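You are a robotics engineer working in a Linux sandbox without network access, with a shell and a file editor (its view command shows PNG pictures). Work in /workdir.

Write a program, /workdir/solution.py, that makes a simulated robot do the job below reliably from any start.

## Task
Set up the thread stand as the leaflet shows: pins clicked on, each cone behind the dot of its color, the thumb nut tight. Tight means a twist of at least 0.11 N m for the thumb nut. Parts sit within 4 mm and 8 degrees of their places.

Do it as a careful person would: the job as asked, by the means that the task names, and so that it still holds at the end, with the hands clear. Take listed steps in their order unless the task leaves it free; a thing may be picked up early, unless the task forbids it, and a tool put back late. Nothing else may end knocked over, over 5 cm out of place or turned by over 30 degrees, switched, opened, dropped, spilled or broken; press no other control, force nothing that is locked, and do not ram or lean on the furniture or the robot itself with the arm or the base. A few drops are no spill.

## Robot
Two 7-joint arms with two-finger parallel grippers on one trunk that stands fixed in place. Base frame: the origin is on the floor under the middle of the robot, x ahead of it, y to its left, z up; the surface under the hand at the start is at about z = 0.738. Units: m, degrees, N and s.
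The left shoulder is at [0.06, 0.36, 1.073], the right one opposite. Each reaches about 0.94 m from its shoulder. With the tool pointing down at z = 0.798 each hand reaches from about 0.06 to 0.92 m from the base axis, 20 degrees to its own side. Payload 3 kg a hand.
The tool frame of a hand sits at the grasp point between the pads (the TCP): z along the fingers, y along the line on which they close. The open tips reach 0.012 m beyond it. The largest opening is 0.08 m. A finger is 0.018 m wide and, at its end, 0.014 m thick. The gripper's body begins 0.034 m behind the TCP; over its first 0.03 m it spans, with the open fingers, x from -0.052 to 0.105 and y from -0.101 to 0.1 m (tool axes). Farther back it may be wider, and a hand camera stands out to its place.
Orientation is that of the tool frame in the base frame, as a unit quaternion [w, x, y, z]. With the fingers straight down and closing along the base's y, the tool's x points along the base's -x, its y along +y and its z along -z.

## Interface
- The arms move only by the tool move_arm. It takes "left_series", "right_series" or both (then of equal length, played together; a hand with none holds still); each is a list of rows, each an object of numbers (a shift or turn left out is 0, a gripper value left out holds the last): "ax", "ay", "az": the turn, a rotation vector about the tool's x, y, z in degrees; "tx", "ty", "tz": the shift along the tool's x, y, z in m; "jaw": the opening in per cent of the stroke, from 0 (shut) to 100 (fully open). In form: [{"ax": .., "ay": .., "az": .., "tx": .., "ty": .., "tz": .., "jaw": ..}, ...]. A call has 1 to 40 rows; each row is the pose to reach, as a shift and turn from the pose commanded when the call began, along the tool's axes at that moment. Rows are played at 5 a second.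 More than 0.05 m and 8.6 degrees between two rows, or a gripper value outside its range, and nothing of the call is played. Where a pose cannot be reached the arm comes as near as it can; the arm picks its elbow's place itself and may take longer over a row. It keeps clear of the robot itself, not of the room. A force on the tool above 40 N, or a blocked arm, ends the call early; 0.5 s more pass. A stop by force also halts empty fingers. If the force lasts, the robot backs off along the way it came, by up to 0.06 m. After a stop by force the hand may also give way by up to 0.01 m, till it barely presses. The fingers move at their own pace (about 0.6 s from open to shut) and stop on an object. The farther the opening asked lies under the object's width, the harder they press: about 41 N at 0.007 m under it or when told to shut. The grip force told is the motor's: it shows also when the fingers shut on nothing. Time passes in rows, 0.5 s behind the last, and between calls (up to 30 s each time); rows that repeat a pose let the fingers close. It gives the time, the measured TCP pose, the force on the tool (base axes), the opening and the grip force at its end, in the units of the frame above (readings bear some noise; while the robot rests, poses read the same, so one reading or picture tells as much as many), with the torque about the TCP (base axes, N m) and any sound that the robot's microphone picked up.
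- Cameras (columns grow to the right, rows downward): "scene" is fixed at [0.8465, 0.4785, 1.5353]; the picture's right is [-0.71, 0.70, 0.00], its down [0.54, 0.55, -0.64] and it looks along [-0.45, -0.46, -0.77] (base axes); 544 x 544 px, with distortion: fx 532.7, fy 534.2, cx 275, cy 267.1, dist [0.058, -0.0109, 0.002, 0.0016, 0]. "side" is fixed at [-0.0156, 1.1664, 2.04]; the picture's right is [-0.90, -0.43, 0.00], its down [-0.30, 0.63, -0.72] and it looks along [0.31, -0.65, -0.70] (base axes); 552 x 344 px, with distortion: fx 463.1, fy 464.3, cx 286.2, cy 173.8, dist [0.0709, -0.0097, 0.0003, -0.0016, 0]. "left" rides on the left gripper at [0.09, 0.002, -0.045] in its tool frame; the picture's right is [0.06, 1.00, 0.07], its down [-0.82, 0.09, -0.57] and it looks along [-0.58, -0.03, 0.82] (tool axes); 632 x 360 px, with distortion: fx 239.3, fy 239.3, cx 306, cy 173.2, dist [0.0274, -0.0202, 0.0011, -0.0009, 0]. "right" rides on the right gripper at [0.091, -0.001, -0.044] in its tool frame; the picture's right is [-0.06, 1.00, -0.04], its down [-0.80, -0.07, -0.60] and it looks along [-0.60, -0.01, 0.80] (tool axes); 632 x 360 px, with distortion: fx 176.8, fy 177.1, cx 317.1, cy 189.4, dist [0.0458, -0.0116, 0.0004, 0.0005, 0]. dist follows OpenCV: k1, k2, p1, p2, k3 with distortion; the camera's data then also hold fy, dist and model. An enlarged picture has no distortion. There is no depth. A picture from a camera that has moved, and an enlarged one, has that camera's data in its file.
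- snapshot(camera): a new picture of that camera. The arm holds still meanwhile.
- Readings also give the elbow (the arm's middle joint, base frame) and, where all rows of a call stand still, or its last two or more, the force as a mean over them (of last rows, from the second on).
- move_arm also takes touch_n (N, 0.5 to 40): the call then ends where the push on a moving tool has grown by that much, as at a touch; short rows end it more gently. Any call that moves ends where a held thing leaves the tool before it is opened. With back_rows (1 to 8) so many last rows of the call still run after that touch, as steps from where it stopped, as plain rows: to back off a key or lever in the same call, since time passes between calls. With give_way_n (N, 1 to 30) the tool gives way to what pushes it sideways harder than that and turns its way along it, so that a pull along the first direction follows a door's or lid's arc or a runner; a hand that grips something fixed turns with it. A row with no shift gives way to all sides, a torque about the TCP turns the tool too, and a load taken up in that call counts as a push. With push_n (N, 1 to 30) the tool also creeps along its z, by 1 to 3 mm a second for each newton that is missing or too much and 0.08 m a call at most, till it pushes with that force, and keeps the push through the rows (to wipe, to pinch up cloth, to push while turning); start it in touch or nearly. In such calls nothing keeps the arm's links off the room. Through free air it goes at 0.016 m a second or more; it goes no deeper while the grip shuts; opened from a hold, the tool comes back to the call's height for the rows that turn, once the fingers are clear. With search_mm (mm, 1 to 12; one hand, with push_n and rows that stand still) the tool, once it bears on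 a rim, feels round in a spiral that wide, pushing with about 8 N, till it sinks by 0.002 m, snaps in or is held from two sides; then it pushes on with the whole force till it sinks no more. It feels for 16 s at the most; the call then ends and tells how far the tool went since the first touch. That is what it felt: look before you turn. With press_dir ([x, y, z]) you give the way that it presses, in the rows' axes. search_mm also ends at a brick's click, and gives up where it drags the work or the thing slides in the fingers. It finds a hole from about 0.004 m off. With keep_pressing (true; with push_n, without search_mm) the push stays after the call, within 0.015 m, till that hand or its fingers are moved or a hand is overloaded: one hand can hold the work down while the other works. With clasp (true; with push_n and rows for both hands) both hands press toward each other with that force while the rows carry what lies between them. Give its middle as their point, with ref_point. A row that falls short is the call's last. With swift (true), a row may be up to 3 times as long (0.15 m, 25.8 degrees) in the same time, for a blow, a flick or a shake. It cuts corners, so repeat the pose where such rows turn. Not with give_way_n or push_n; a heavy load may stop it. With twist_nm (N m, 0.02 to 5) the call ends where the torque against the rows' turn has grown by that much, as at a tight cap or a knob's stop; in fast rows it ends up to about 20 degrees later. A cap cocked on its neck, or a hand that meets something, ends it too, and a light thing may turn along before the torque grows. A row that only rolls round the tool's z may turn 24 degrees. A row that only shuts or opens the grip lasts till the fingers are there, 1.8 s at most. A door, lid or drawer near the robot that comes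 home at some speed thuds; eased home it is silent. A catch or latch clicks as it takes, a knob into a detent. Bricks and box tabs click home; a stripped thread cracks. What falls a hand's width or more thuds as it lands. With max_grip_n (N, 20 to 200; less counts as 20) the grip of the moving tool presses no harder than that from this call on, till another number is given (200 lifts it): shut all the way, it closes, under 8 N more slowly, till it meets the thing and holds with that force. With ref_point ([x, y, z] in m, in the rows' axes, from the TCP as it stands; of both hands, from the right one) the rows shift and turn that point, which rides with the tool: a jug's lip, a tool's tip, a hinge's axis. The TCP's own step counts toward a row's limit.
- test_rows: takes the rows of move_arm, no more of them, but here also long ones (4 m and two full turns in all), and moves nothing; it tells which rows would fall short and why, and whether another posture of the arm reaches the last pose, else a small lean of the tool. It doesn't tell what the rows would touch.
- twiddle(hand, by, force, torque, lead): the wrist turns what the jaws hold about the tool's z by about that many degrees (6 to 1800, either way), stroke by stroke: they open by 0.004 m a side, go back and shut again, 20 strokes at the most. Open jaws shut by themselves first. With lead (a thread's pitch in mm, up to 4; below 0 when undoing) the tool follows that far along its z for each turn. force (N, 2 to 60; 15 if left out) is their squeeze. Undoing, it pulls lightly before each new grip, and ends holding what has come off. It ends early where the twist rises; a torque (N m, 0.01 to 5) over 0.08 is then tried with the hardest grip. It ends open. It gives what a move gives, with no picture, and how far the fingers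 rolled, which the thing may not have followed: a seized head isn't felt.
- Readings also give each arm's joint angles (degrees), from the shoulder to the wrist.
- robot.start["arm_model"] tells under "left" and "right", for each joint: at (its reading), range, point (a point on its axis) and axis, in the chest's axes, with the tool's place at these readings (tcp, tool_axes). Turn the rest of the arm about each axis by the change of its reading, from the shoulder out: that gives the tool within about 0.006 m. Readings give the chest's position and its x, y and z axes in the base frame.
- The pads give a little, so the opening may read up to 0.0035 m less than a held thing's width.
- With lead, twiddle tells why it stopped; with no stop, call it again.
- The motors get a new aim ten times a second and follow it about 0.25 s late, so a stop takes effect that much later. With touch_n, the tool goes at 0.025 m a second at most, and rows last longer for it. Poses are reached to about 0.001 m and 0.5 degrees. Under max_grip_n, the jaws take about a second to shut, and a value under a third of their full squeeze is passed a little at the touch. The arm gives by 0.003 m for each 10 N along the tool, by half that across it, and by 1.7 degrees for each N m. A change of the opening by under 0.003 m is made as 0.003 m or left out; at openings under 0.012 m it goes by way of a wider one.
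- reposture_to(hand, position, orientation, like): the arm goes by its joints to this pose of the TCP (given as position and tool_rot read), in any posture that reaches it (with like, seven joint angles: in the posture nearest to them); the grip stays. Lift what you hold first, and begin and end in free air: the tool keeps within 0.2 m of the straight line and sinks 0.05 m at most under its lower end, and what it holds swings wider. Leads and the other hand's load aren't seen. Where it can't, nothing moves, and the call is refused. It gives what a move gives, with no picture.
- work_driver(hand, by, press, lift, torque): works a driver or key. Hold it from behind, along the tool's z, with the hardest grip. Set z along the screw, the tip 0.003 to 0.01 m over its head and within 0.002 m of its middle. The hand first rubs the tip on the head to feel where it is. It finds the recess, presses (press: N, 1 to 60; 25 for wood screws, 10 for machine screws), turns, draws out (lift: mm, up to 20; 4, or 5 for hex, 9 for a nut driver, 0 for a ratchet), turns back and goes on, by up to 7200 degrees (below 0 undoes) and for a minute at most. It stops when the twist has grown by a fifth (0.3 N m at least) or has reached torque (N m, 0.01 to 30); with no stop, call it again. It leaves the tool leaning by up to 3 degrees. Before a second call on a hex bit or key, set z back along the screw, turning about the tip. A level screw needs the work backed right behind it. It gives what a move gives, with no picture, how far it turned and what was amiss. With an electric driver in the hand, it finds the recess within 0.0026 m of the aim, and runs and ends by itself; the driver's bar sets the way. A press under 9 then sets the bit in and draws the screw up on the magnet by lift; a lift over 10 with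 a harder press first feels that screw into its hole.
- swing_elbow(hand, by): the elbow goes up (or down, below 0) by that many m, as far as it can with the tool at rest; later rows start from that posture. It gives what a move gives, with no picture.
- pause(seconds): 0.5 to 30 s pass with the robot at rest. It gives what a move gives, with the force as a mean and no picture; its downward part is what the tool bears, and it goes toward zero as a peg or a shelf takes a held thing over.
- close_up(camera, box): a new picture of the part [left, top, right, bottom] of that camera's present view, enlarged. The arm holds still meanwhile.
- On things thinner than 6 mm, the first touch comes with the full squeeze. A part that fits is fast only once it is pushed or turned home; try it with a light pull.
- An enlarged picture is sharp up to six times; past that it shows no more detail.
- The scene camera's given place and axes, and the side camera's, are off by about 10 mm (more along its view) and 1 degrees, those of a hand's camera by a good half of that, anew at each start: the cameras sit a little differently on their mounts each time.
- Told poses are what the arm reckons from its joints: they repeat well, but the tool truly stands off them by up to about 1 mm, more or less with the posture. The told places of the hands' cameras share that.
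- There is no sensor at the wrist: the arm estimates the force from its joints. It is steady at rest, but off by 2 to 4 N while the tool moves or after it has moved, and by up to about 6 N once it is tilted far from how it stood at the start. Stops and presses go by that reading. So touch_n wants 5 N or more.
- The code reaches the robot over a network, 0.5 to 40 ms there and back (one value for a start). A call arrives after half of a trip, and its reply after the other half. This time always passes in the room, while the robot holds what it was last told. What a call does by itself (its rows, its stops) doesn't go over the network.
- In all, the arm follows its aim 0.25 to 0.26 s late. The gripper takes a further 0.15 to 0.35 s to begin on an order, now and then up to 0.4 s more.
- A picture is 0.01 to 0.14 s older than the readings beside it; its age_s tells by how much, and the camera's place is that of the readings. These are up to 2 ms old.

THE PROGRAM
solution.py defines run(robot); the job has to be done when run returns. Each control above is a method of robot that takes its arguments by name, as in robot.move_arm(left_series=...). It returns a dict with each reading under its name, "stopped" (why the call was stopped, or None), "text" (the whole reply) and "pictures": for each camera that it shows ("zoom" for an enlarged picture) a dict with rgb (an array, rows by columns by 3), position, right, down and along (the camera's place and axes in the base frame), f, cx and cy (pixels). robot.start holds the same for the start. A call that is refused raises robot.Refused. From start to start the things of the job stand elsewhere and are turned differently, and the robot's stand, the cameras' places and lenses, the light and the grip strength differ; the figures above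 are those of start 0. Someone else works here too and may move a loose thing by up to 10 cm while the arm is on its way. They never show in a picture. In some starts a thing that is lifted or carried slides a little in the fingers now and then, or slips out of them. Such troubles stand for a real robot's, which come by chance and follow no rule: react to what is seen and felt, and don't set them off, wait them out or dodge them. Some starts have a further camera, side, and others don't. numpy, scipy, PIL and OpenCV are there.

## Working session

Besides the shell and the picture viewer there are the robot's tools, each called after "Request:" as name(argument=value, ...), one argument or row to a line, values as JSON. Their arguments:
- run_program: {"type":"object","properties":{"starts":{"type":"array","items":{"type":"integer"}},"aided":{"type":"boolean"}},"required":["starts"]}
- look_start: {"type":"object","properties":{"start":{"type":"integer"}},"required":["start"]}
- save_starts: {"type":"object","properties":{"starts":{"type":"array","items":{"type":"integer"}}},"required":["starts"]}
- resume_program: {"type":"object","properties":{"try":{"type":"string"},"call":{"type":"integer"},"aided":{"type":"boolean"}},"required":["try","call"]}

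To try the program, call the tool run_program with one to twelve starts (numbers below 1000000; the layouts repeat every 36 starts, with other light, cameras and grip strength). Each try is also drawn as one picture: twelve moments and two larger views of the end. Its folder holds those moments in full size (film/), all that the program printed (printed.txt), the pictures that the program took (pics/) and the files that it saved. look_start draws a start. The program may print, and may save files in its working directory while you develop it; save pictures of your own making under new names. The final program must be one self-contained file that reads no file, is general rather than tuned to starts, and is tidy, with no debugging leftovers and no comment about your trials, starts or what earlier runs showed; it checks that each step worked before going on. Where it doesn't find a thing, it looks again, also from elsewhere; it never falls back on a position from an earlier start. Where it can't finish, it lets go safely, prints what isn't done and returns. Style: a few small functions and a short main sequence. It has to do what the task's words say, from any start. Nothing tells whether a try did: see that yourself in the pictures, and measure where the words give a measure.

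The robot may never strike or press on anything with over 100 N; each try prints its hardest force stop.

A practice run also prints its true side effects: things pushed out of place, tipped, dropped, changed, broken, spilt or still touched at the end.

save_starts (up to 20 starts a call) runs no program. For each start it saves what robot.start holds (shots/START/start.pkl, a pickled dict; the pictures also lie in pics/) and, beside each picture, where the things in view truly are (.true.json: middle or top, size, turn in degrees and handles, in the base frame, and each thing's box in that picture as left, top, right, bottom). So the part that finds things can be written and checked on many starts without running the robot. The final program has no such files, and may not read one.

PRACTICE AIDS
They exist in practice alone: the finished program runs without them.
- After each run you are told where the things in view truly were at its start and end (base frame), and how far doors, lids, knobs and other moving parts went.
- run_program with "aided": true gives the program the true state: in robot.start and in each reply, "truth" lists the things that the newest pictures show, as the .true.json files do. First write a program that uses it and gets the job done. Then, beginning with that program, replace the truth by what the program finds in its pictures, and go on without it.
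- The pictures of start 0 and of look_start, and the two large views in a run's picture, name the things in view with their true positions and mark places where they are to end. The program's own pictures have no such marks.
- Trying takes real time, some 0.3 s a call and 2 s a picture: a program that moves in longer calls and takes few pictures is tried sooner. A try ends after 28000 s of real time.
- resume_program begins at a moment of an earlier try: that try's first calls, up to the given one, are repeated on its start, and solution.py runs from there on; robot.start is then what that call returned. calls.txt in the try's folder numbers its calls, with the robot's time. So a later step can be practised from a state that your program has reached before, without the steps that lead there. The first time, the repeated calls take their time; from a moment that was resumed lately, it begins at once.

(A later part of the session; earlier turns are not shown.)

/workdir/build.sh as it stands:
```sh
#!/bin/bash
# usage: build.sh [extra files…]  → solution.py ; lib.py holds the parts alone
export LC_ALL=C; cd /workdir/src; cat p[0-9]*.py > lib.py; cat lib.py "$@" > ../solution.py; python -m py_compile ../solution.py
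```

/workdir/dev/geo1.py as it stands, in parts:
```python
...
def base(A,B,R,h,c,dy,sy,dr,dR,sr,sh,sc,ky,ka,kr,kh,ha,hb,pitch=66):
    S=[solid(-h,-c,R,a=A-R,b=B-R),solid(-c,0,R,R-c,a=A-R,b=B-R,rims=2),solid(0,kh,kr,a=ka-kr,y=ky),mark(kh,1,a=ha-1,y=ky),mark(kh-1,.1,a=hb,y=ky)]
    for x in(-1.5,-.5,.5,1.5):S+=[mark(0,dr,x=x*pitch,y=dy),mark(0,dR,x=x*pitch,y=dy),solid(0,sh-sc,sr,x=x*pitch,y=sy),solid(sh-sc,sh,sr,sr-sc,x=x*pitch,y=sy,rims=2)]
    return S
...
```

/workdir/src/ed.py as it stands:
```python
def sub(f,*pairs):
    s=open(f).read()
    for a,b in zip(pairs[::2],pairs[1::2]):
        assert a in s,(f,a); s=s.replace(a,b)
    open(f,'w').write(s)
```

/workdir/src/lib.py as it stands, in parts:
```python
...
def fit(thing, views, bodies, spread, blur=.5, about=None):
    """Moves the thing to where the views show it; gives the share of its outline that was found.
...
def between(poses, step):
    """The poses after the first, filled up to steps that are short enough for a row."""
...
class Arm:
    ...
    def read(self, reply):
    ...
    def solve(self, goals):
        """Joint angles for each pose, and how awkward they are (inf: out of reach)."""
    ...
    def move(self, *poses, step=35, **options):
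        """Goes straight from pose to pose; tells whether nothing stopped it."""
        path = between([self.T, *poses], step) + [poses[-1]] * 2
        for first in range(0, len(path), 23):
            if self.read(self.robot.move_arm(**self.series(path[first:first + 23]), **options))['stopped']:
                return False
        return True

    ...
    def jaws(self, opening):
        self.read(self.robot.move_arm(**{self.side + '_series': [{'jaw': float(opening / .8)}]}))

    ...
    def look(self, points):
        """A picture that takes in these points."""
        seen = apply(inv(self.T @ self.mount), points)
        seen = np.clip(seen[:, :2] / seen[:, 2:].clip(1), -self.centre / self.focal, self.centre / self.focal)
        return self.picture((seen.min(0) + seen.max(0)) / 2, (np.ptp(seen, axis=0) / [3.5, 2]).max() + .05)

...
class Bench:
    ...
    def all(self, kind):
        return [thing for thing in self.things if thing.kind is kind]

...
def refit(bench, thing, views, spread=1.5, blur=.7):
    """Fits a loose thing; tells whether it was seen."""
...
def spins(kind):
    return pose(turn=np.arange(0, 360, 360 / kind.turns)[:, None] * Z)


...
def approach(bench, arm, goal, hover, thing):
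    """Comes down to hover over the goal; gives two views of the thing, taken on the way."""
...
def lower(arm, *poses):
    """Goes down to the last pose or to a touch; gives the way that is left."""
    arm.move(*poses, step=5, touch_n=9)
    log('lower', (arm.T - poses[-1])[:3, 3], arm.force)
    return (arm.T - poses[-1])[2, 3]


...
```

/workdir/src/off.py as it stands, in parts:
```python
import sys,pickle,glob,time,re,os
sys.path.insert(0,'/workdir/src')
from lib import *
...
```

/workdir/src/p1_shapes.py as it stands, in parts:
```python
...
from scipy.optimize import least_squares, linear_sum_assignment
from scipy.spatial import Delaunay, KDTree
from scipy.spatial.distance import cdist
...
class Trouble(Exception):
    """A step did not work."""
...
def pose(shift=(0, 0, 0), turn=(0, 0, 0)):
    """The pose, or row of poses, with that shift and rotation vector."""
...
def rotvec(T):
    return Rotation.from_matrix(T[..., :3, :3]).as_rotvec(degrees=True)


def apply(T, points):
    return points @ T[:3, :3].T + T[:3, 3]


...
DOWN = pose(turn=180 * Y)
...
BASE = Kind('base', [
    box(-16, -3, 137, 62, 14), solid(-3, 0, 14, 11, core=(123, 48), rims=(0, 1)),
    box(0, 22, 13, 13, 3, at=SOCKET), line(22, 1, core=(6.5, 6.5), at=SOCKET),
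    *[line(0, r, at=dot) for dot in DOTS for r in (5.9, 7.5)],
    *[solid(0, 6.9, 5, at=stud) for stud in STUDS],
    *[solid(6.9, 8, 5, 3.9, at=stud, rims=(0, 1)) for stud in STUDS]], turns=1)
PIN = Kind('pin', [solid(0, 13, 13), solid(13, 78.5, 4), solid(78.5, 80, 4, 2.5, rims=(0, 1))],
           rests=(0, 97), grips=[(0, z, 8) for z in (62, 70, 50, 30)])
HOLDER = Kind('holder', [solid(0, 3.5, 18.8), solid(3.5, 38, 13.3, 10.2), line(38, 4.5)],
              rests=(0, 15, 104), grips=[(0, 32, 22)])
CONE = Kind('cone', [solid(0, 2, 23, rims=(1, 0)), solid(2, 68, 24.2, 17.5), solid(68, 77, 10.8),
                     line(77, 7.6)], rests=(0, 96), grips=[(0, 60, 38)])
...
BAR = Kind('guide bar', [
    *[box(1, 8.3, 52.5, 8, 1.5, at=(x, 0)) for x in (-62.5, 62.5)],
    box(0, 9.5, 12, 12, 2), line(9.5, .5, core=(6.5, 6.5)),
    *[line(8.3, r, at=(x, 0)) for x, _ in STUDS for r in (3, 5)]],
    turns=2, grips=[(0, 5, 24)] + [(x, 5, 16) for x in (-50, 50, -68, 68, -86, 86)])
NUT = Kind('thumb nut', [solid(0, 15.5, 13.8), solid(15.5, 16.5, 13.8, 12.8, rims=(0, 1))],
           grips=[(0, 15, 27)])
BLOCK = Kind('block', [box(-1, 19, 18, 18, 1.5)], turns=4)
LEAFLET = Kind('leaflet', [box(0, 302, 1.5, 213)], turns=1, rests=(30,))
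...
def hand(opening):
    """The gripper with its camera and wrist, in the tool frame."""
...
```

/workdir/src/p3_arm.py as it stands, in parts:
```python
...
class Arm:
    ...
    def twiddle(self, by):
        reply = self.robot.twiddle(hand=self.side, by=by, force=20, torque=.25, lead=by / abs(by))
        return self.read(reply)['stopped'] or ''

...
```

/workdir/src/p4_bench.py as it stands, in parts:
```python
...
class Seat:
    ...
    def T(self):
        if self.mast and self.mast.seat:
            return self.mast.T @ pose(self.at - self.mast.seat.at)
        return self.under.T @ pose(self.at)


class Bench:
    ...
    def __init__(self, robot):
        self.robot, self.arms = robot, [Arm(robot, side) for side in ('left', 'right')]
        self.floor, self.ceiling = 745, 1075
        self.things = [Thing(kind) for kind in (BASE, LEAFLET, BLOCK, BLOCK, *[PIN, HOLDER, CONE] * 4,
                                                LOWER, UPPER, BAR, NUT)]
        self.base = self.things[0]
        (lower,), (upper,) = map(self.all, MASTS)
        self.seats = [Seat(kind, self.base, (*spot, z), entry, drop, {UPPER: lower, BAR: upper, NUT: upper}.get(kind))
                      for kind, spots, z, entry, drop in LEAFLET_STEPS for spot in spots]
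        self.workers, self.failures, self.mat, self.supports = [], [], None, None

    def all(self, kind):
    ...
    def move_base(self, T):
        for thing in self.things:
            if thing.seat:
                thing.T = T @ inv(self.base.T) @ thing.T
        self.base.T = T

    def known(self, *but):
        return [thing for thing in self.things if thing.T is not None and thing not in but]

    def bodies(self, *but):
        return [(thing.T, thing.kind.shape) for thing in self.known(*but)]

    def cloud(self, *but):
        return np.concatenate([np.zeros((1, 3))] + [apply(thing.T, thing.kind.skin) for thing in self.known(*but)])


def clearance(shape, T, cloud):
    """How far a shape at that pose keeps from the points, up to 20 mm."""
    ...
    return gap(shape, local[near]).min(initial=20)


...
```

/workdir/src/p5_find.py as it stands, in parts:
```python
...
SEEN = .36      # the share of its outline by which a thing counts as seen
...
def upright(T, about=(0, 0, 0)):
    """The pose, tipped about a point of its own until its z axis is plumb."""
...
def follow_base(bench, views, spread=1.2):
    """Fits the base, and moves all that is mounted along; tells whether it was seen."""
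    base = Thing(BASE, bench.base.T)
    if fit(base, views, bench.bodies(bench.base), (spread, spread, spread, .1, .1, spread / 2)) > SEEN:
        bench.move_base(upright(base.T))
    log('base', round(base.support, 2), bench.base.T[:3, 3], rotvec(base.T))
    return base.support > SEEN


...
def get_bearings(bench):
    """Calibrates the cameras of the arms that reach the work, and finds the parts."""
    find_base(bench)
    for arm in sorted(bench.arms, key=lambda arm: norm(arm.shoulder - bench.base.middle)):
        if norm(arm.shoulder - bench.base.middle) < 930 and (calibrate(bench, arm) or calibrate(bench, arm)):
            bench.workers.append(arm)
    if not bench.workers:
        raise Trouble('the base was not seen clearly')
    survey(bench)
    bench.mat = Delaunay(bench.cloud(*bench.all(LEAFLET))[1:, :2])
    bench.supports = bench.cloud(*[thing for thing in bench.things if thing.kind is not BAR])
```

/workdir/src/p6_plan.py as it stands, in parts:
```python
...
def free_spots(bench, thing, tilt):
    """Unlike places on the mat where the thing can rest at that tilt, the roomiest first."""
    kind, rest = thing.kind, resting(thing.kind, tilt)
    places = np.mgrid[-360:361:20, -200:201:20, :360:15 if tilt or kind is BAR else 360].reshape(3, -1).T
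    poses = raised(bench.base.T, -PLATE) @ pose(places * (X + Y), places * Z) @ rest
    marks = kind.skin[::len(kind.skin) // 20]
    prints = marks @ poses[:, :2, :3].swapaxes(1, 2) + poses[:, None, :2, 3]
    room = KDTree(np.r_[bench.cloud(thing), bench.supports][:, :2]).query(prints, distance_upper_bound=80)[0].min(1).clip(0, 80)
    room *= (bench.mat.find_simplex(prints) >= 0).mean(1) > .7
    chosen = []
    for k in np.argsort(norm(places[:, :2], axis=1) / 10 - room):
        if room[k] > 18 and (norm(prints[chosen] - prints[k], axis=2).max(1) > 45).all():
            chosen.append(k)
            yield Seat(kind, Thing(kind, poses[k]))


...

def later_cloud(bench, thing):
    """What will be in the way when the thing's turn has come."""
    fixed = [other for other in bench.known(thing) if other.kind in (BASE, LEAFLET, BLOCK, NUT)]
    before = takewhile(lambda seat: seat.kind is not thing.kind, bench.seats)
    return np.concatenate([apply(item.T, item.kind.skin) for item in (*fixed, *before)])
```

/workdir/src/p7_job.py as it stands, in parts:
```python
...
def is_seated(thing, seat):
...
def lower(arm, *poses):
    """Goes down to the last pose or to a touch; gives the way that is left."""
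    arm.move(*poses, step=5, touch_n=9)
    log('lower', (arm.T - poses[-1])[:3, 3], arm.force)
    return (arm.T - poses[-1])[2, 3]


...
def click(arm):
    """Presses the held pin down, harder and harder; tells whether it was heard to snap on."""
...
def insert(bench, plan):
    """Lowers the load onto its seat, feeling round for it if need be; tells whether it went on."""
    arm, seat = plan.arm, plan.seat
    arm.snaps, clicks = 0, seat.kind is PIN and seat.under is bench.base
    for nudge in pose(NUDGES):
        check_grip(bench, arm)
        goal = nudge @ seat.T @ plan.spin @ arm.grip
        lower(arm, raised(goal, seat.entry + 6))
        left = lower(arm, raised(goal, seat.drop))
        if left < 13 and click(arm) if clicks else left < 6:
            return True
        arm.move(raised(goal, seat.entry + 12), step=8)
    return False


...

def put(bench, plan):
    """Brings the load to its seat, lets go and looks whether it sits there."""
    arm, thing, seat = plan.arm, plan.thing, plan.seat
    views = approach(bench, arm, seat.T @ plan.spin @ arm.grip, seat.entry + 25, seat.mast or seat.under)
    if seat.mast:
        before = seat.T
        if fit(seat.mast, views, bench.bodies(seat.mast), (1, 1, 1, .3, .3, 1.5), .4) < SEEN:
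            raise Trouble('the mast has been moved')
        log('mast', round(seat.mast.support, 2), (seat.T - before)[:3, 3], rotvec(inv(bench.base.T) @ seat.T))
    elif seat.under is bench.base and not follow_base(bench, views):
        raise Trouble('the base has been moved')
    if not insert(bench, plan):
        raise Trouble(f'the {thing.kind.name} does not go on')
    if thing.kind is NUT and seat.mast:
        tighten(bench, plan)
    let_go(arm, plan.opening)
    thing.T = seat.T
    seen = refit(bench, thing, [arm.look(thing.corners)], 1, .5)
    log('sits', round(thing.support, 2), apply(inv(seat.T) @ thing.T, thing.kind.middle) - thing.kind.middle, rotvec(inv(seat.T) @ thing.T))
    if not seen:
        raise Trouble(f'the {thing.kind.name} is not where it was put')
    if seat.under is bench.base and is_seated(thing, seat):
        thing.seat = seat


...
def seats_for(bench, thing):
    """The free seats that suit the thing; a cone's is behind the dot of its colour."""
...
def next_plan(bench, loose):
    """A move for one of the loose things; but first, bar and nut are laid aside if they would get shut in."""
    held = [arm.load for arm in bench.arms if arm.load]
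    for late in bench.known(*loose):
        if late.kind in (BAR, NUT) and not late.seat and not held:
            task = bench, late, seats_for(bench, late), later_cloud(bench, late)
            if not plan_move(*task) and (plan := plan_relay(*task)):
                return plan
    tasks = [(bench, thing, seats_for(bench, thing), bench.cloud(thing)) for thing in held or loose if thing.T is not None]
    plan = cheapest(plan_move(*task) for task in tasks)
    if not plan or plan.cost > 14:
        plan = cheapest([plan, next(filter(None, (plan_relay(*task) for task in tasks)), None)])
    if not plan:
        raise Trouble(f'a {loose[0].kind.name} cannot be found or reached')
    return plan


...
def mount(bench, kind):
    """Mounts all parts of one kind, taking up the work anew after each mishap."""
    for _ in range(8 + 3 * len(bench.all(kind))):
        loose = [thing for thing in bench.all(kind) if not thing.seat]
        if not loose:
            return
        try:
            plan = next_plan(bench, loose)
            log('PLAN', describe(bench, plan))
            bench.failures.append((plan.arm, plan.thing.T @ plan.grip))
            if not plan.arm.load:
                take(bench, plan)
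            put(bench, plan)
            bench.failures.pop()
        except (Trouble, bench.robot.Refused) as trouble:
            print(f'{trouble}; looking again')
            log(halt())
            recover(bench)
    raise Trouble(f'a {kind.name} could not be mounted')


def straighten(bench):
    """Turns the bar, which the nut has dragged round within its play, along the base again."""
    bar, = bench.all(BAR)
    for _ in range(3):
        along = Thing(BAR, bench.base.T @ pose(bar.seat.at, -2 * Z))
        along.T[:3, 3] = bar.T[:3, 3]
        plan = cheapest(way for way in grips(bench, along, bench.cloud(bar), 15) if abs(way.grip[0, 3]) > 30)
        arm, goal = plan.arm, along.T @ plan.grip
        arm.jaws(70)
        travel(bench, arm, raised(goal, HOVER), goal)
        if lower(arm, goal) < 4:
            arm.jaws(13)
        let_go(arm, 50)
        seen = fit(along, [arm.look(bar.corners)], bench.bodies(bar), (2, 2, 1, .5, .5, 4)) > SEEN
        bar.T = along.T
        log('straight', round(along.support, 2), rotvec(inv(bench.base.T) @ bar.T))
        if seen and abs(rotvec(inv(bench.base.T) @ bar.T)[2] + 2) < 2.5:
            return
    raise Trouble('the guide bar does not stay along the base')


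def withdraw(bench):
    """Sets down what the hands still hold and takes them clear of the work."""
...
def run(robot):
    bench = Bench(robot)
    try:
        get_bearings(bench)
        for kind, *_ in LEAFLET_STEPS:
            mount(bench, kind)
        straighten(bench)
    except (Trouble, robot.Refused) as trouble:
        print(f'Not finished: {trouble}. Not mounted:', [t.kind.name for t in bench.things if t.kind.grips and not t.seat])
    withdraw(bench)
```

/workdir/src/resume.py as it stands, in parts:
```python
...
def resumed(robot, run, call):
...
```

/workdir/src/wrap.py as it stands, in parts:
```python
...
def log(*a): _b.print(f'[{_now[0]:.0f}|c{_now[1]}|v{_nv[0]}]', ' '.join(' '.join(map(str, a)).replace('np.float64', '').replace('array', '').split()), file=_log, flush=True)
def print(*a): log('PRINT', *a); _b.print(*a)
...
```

View /workdir/start0/pics/000_scene.png

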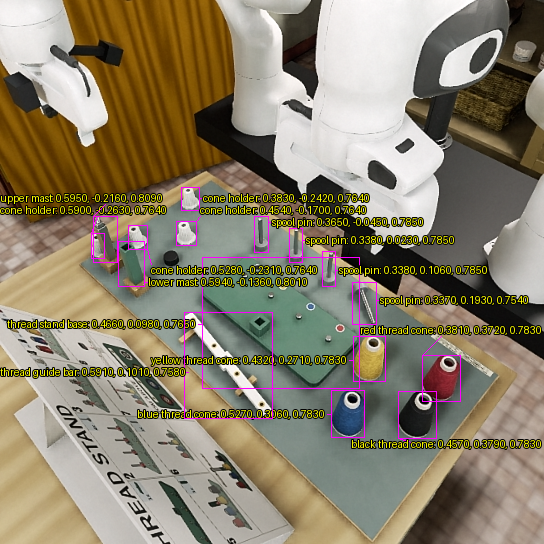

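```bash
cd /workdir/src; cp -r ../src ../src_014; cat > /tmp/e.py <<'EOF'
import sys; sys.path.insert(0,'/workdir/src')
from ed import sub
sub('p1_shapes.py','import Delaunay, KDTree','import ConvexHull, KDTree')
sub('p4_bench.py',"        self.workers, self.failures, self.mat, self.supports = [], [], None, None\n",
"""        self.workers, self.failures, self.tight = [], [], False
        self.mat = self.supports = None
""")
sub('p5_find.py',"bench.mat = Delaunay(","bench.mat = ConvexHull(",
"""    if fit(base, views, bench.bodies(bench.base), (spread, spread, spread, .1, .1, spread / 2)) > SEEN:
        bench.move_base(upright(base.T))
    log('base', round(base.support, 2), bench.base.T[:3, 3], rotvec(base.T))
    return base.support > SEEN
""","""    seen = fit(base, views, bench.bodies(bench.base), (spread, spread, spread, .1, .1, spread / 2)) > .75 * SEEN
    if seen:
        bench.move_base(upright(base.T))
    log('base', round(base.support, 2), bench.base.T[:3, 3], rotvec(base.T))
    return seen
""")
sub('p6_plan.py',"""    room = KDTree(np.r_[bench.cloud(thing), bench.supports][:, :2]).query(prints, distance_upper_bound=80)[0].min(1).clip(0, 80)
    room *= (bench.mat.find_simplex(prints) >= 0).mean(1) > .7
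""","""    apart = KDTree(np.r_[bench.cloud(thing), bench.supports][:, :2]).query(prints, distance_upper_bound=80)[0]
    inside = -(prints @ bench.mat.equations[:, :2].T + bench.mat.equations[:, 2]).max(2)
    room = np.minimum(apart, inside + 35).min(1).clip(0, 80)
""",
'''def later_cloud(bench, thing):
    """What will be in the way when the thing's turn has come."""
    fixed = [other for other in bench.known(thing) if other.kind in (BASE, LEAFLET, BLOCK, NUT)]
    before = takewhile(lambda seat: seat.kind is not thing.kind, bench.seats)
    return np.concatenate([apply(item.T, item.kind.skin) for item in (*fixed, *before)])
''','''def later_cloud(bench, kind, seats):
    """What will be in the way when the turn of these seats has come."""
    filled = list(takewhile(lambda seat: seat.kind is not kind, bench.seats))
    filled += [seat for seat in bench.seats if seat.kind is kind and seat not in seats]
    left = [thing for thing in bench.known() if thing.kind not in {kind, *(seat.kind for seat in filled)}]
    return np.concatenate([apply(item.T, item.kind.skin) for item in filled + left])
''')
sub('p7_job.py',
"""    arm.move(*poses, step=5, touch_n=9)
""","""    path = [arm.T, *between([arm.T, *poses], 5)]
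    arm.move(*path[1:-2], *between(path[-3:], 2), touch_n=9)
""",
'''"""Goes down to the last pose or to a touch; gives''','''"""Goes down to the last pose or to a touch, slowly at the end; gives''',
'''def put(bench, plan):''','''def follow_mast(bench, arm, mast, views):
    """Fits the mast, also in views from both sides, as the bar may hide it; tells whether it was seen."""
    over, views = arm.T, list(views)
    for side in pose(np.outer((40, -40), bench.base.T[:3, 1])) @ over:
        if clearance(hand(round(arm.opening)), side, bench.cloud(arm.load)) > 15 and arm.move(side, step=20):
            views.append(arm.look(mast.corners))
    arm.move(over, step=20)
    before = mast.T  # log
    seen = fit(mast, views, bench.bodies(mast), (1, 1, 1, .3, .3, 1.5), .4) > .75 * SEEN
    log('mast', round(mast.support, 2), apply(mast.T - before, 110 * Z), rotvec(inv(bench.base.T) @ mast.T))
    return seen


def put(bench, plan):''',
"""    if seat.mast:
        before = seat.T
        if fit(seat.mast, views, bench.bodies(seat.mast), (1, 1, 1, .3, .3, 1.5), .4) < SEEN:
            raise Trouble('the mast has been moved')
        log('mast', round(seat.mast.support, 2), (seat.T - before)[:3, 3], rotvec(inv(bench.base.T) @ seat.T))
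    elif seat.under is bench.base and not follow_base(bench, views):
        raise Trouble('the base has been moved')
""","""    mounting = seat.under is bench.base
    if mounting and not (follow_mast(bench, arm, seat.mast, views) if seat.mast else follow_base(bench, views)):
        raise Trouble('the stand has been moved')
""",
"[arm.look(thing.corners)], 1, .5)","[arm.look(thing.corners)], 1 if mounting else 2.5, .5)",
"    if seat.under is bench.base and is_seated(thing, seat):","    if mounting and is_seated(thing, seat):",
"""    arm.snaps, clicks = 0, seat.kind is PIN and seat.under is bench.base
""","""    arm.snaps, mounting = 0, seat.under is bench.base
""",
"""        if left < 13 and click(arm) if clicks else left < 6:
""","""        if left < 13 and (not mounting or (click(arm) if seat.kind is PIN else left < 6)):
""",
'''but first, bar and nut are laid aside if they would get shut in."""''','''but first, later parts are set aside if they would get shut in."""''',
"""        if late.kind in (BAR, NUT) and not late.seat and not held:
            task = bench, late, seats_for(bench, late), later_cloud(bench, late)
""","""        if late.kind in (HOLDER, CONE, BAR, NUT) and not late.seat and not held:
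            seats = seats_for(bench, late)
            task = bench, late, seats, later_cloud(bench, late.kind, seats)
""",
"range(8 + 3 * len","range(8 + 4 * len",
"""        arm, goal = plan.arm, along.T @ plan.grip
""","""        if not plan:
            break
        arm, goal = plan.arm, along.T @ plan.grip
""",
"""        print(f'Not finished: {trouble}. Not mounted:', [t.kind.name for t in bench.things if t.kind.grips and not t.seat])
    withdraw(bench)
""","""        print(f'Giving up: {trouble}')
    withdraw(bench)
    for thing in bench.things:
        if thing.kind.grips and not thing.seat:
            print(f'Not done: a {thing.kind.name} is not mounted')
    if not bench.tight:
        print('Not done: the thumb nut is not tight')
""")
for f in ('off.py','resume.py','sim.py'): sub(f,'Delaunay(','ConvexHull(')
EOF
python /tmp/e.py && ../build.sh wrap.py && cat exp.py | head -60; export OMP_NUM_THREADS=1 OPENBLAS_NUM_THREADS=1; (python sim.py 23 12 & python sim.py 1 4 9; wait)
```

```text
def run(robot):
    bench = resumed(robot, '010_start0', 588); nut, = bench.all(NUT); bar, = bench.all(BAR); up, = bench.all(UPPER)
    yaws = lambda: [t['yaw'] for t in robot.truth if 'bar' in t['name'] or 'mast' in t['name']]
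    mount(bench, NUT); log(yaws()); straighten(bench); log(yaws())
    arm = bench.arms[1]; goal = min(nut.T @ spins(NUT) @ pose([0, 0, 15]) @ DOWN, key=lambda T: abs(arm.solve([T])[0][0, 6] + 45))
    arm.jaws(40); travel(bench, arm, raised(goal, 40)); lower(arm, goal)
    def turn(sign, n):
        arm.jaws(0); o = []; T0 = arm.T
        for k in range(n):
            r = arm.read(robot.move_arm(right_series=[{'az': 1.5 * sign}] + [{'az': 3. * sign}] * 3))
            o.append((round(rotvec(inv(T0) @ arm.T)[2]), r['right_wrist_torque'][2]))
        log(o); arm.jaws(40)
    turn(-1, 14)
    turn(1, 40)
1 | >lx-0:14 _r-110:24 l-60:9 | r15:6 r15:7 l:7 | r:7 | | | | 38s
23 | >l45:15 l-60:9 _l-97:16 l-52:9 _l97:16 r-60:11 | r:7 | r-30:7 | | | | 60s
12 | >r-15x0:20 r-60:8 l-60:10 _r97:16 r-52:11 _l-97:16 l-52:11 | r-30:7 | | | | rx-50:6 | 43s
4 | r-52:8 _l-97:14 l-52:9 _l-97:14 l-52:10 _l-97:14 l-60:9 | r-15:8 | l-30:6 l45:7 | | | r-15x-86:12 | 65s
9 | >l:7 l-60:11 _l110:18 l-52:10 _l-97:19 l-52:10 | l15:6 l-15:6 l15:7 | | | | l30x-0:9 | 34s
```

```bash
cd /workdir; tail -8 runs/013_start0/log.txt | cut -c1-700; for s in 1 4; do grep -c . runs/014_start$s/log.txt; grep "PLAN" runs/014_start$s/log.txt | cut -c1-150 | head -12; done
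```

```text
[1023|c35|v11] [-3.0, 82.0, 78.0]
[1030|c39|v11] lower [0.4 0. 0.1] [-0.8 2.3 0.2]
[1035|c43|v12] straight 0.84 [ 0. -0.2 0.3]
[1035|c43|v12] [2.0, 96.0, 91.0]
[1040|c47|v12] lower [-0.1 -0.5 0.4] [-0.4 1.8 1. ]
[1060|c62|v12] [(-3, -0.11), (-6, -0.05), (-9, -0.14), (-12, -0.2), (-15, -0.2), (-18, -0.11), (-21, -0.09), (-24, -0.08), (-27, -0.14), (-30, -0.09), (-33, -0.1), (-36, -0.2), (-39, -0.08), (-42, -0.06)]
[1115|c104|v12] [(3, -0.14), (6, -0.02), (9, -0.07), (12, -0.08), (15, -0.05), (18, -0.03), (21, -0.02), (24, -0.08), (27, -0.08), (30, -0.1), (33, -0.11), (36, 0.05), (39, -0.05), (42, 0.0), (45, -0.02), (48, -0.01), (51, 0.07), (54, 0.19), (56, 0.11), (59, 0.1), (62, 0.23), (65, 0.21), (68, 0.3), (71, 0.27), (74, 0.4), (77, 0.44), (80, 0.42), (83, 0.48), (86, 0.49), (89, 0.4), (92, 0.44), (95, 0.33), (98, 0.3), (101, 0.3), (104, 0.33), (108, 0.18), (110, 0.36), (113, 0.33), (116, 0.49), (119, 0.53)]
[1116|c105|v12] cpu 3
296
[131|c128|v66] PLAN guide bar [545. 101. 756.] left lean -0 grip [-50. -0.1 13.4] open 27 cost 14 -> ('spot', ([366., -67., 744.]))
[255|c215|v105] PLAN pin [295. -15. 785.] right lean -0 grip [ 0. 0. 62.] open 19 cost 4 -> [ 33 -18 0]
[302|c244|v112] PLAN pin [278. 36. 785.] left lean -0 grip [ 0. 0. 62.] open 19 cost 4 -> [ 99 -18 0]
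[339|c272|v119] PLAN pin [317. 85. 784.] right lean -0 grip [-0. 0. 62.] open 19 cost 4 -> [-33 -18 0]
[376|c299|v126] PLAN pin [291. 264. 753.] right lean -110 grip [-4.7 -0. 29.4] open 19 cost 23 -> ('spot', ([279., 140., 757.]))
[404|c321|v133] PLAN pin [276. 99. 752.] left lean -60 grip [-10.4 -0.1 60.6] open 19 cost 9 -> [-99 -18 0]
[451|c352|v140] PLAN holder [290. -90. 764.] left lean -0 grip [ 0. 0. 32.] open 33 cost 5 -> [ 99 -18 13]
[519|c423|v174] PLAN holder [ 329. -140. 764.] left lean -0 grip [ 0. 0. 32.] open 33 cost 5 -> [ 99 -18 13]
[567|c444|v181] PLAN holder [ 511. -113. 763.] right lean 15 grip [ 0. 0. 32.] open 33 cost 7 -> [ 33 -18 13]
[603|c468|v188] PLAN holder [ 377. -275. 766.] right lean 15 grip [-0. 0. 32.] open 33 cost 7 -> [-33 -18 13]
[631|c489|v195] PLAN holder [ 324. -274. 764.] left lean -0 grip [ 0. 0. 32.] open 33 cost 7 -> [-99 -18 13]
[670|c515|v202] PLAN cone [443. 324. 781.] left lean -0 grip [ 0. 0. 60.] open 49 cost 5 -> [-33 -18 17]
272
[147|c134|v66] PLAN pin [545. 34. 751.] right lean -52 grip [-9. -0. 61.] open 19 cost 8 -> [ 99 -18 0]
[222|c167|v73] PLAN pin [606. 90. 750.] left lean -97 grip [-7.4 -0. 61. ] open 19 cost 14 -> ('spot', ([560., 62., 755.]))
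[258|c191|v80] PLAN pin [519. 59. 747.] left lean -60 grip [-10.9 -0.1 67.9] open 19 cost 10 -> [-33 -18 0]
[293|c218|v87] PLAN pin [714. 198. 750.] left lean -97 grip [-7.2 0. 61.1] open 19 cost 13 -> ('spot', ([560., 62., 755.]))
[327|c241|v94] PLAN pin [519. 59. 747.] left lean -60 grip [-9.4 -0.1 60.1] open 19 cost 9 -> [-99 -18 0]
[361|c268|v101] PLAN pin [658. 139. 749.] left lean 110 grip [-4.2 -0. 29.4] open 19 cost 15 -> ('spot', ([497., -1., 755.]))
[388|c290|v108] PLAN pin [522. 30. 748.] left lean -60 grip [-10.4 0.1 60.6] open 19 cost 10 -> [ 33 -18 0]
[425|c317|v115] PLAN holder [542. -96. 760.] right lean -0 grip [ 0. 0. 32.] open 33 cost 4 -> [ 99 -18 13]
[464|c342|v122] PLAN holder [ 473. -170. 761.] right lean -0 grip [ 0. 0. 32.] open 33 cost 5 -> [ 33 -18 13]
[497|c365|v129] PLAN holder [ 482. -250. 761.] right lean -0 grip [ 0. 0. 32.] open 33 cost 5 -> [-33 -18 13]
[530|c388|v136] PLAN holder [ 672. -271. 758.] right lean -15 grip [-0. 0. 32.] open 33 cost 8 -> [-99 -18 13]
[558|c409|v143] PLAN cone [822. 219. 779.] left lean -0 grip [ 0. 0. 60.] open 49 cost 3 -> [ 99 -18 17]
```

```bash
cd /workdir/src; ls ../runs/014_start4/scene_*| tail -3; tail -8 ../runs/014_start4/calls.txt | cut -c1-120; grep "PLAN thumb" ../runs/014_start4/log.txt; cat > exp.py <<'EOF'
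def run(robot):
    bench = resumed(robot, '014_start4', 563); nut, = bench.all(NUT); bar, = bench.all(BAR)
    nut.seat = bench.seats[-1]; nut.T = nut.seat.T
    yaws = lambda: [(t['name'][:5], t['yaw']) for t in robot.truth if 'bar' in t['name'] or 'mast' in t['name']]
    arm = bench.arms[1]; poses = nut.T @ spins(NUT) @ pose([0, 0, 15]) @ DOWN
    goal = poses[abs(arm.solve(poses)[0][:, 6] + 45).argmin()]
    arm.jaws(40); views = approach(bench, arm, goal, 40, nut); old = nut.T
    refit(bench, nut, views); goal[:3, 3] += (nut.T - old)[:3, 3]; log(nut.support, (nut.T - old)[:3, 3], yaws())
    lower(arm, goal)
    def tq(): return round(float(np.mean([robot.pause(seconds=.5)['right_wrist_torque'][2] for _ in range(6)])), 2)
    def turn(steps):
        o = [tq()]; arm.jaws(0); T0 = arm.T; o.append(tq())
        for s in steps:
            r = arm.read(robot.move_arm(right_series=[{'az': s / 2}] + [{'az': s}] * 2))
            o.append((round(rotvec(inv(T0) @ arm.T)[2]), tq()))
        arm.look(bar.corners); log(o, yaws()); arm.jaws(40); log(tq())
    turn([3.] * 10)
    turn([2.] * 6)
    turn([-3.] * 18)
EOF
../build.sh resume.py exp.py wrap.py
```

```text
../runs/014_start4/scene_521.pkl
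../runs/014_start4/scene_542.pkl
../runs/014_start4/scene_563.pkl
602 1001.2 s move_arm
603 1002.3 s move_arm
604 1004.4 s move_arm
605 1004.4 s close_up
606 1004.4 s test_rows
607 1005.9 s move_arm
608 1006.0 s test_rows
609 1010.5 s move_arm
[776|c563|v192] PLAN thumb nut [ 565. -213. 748.] right lean -0 grip [-0. 0. 15.] open 38 cost 4 -> [ 0 44 208]
```

Request:
resume_program(
  try="014_start4",
  call=605,
  aided=true,
)

```text
start 4: the program ran to its end; ended at 1316 s after 309 calls; force stops 1, the hardest at 40 N; side effects: none; picture: runs/015_start4/film.png
truly, at the start (base frame, m): thread stand base middle [0.707, 0.031, 0.76], turned -130.0 degrees; cone holder middle [0.481, -0.251, 0.759], turned -20.0 degrees; red thread cone middle [0.939, 0.212, 0.779], turned 21.0 degrees; cone holder middle [0.473, -0.171, 0.759], turned 161.0 degrees; blue thread cone middle [0.902, 0.147, 0.779], turned -16.0 degrees; cone holder middle [0.543, -0.097, 0.759], turned -59.0 degrees; yellow thread cone middle [0.845, 0.296, 0.779], turned -114.0 degrees; cone holder middle [0.673, -0.273, 0.756], turned 24.0 degrees; black thread cone middle [0.822, 0.219, 0.779], turned 64.0 degrees; lower mast middle [0.577, -0.288, 0.796], turned 139.0 degrees; upper mast middle [0.633, -0.231, 0.804], turned 55.0 degrees; thread guide bar middle [0.801, -0.097, 0.75], turned 32.0 degrees; spool pin middle [0.716, 0.196, 0.749], turned 41.0 degrees; spool pin middle [0.659, 0.138, 0.749], turned 22.0 degrees; spool pin middle [0.606, 0.09, 0.749], turned -82.0 degrees; spool pin middle [0.546, 0.034, 0.749], turned 171.0 degrees
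truly, at the end (base frame, m): thread stand base middle [0.707, 0.032, 0.76], turned -130.0 degrees; cone holder middle [0.714, 0.069, 0.79], turned -163.0 degrees; red thread cone middle [0.756, 0.118, 0.814], turned -69.0 degrees; cone holder middle [0.672, 0.018, 0.79], turned 12.0 degrees; blue thread cone middle [0.714, 0.068, 0.814], turned -105.0 degrees; cone holder middle [0.629, -0.032, 0.79], turned 151.0 degrees; yellow thread cone middle [0.671, 0.018, 0.814], turned -114.0 degrees; cone holder middle [0.757, 0.119, 0.79], turned -81.0 degrees; black thread cone middle [0.628, -0.031, 0.814], turned -61.0 degrees; lower mast middle [0.74, 0.003, 0.815], turned 144.0 degrees; upper mast middle [0.74, 0.003, 0.913], turned -31.0 degrees; thread guide bar middle [0.741, 0.003, 0.96], turned 59.0 degrees; spool pin middle [0.757, 0.119, 0.798], turned 96.0 degrees; spool pin middle [0.672, 0.018, 0.798], turned 124.0 degrees; spool pin middle [0.714, 0.068, 0.798], turned 125.0 degrees; spool pin middle [0.629, -0.032, 0.798], turned -101.0 degrees
```

```bash
cd /workdir; cut -c1-600 runs/015_start4/log.txt
```

```text
[1009|c4|v0] joints [ 22. 50. 14. 44. -10. 86. -48.] [-2. 0. 5. -0. -4. 0. 1.]
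[1010|c7|v2] 0.8224210930074803 [-2. 0.9 -1.8] [('lower', 140.0), ('upper', -40.0), ('threa', 48.0)]
[1014|c8|v2] lower [ 0.3 -0. 0.1] [-2. 2.4 0.6]
[1098|c92|v3] [0.25, 0.26, (3, 0.09), (6, 0.18), (9, 0.12), (12, 0.15), (15, 0.23), (18, 0.26), (21, 0.22), (23, 0.3), (27, 0.26), (29, 0.32)] [('lower', 132.0), ('upper', -57.0), ('threa', 31.0)]
[1105|c99|v3] -0.01
[1161|c155|v4] [-0.0, -0.01, (1, -0.06), (4, 0.0), (6, -0.06), (8, 0.05), (10, -0.02), (12, -0.05)] [('lower', 140.0), ('upper', -44.0), ('threa', 44.0)]
[1168|c162|v4] -0.05
[1310|c302|v5] [-0.05, -0.06, (-3, -0.02), (-6, -0.01), (-9, 0.02), (-12, -0.05), (-15, -0.12), (-18, -0.25), (-20, -0.27), (-23, -0.28), (-27, -0.24), (-30, -0.22), (-33, -0.14), (-36, -0.09), (-39, -0.07), (-42, -0.03), (-45, -0.01), (-48, -0.02), (-51, 0.0), (-54, -0.05)] [('lower', 144.0), ('upper', -31.0), ('threa', 59.0)]
[1316|c309|v5] -0.04
[1316|c309|v5] cpu 2
```

```bash
cd /workdir/src; python - <<'EOF'
from ed import sub
sub('p3_arm.py','torque=.25','torque=.3')
EOF
cat > rep.py <<'EOF'
import sys,re,glob
for d in sorted(glob.glob(f'/workdir/runs/{sys.argv[1]}_start*'),key=lambda d:int(d.split('start')[-1])):
    if len(sys.argv)>2 and d.split('start')[-1] not in sys.argv[2:]: continue
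    L=open(d+'/log.txt').read().split('\n'); print('==',d.split('/')[-1],L[-2],'relays',sum('PLAN' in l and 'spot' in l for l in L), 'repost',sum('reposture' in l for l in L),
      'min',{k:min([float(m) for m in re.findall(r'\] '+k+r' ([\d.]+)','\n'.join(L))] or [0]) for k in('sight','base','mast','sits','nut','straight')})
    plan='';n=0
    for l in L:
        if 'PLAN' in l or 'cpu' in l:
            if n>2: print('  tries',n-1,plan[:110])
            plan=l;n=0
        n+='] grip [' in l
        if 'PRINT' in l: print('  ',plan[:110]);print('    ',l[:160])
        elif ('STOP' in l and 'as was asked' not in l and 'rose to the torque' not in l) or ('heard' in l and 'snap' not in l): print('    ',l[:130],l[-30:] if 'heard' in l else '')
        elif '] straight' in l: print('    ',l)
EOF
../build.sh wrap.py; free -m | head -2
```

```text
               total        used        free      shared  buff/cache   available
Mem:            3984         311        3748          13          98        3673
```

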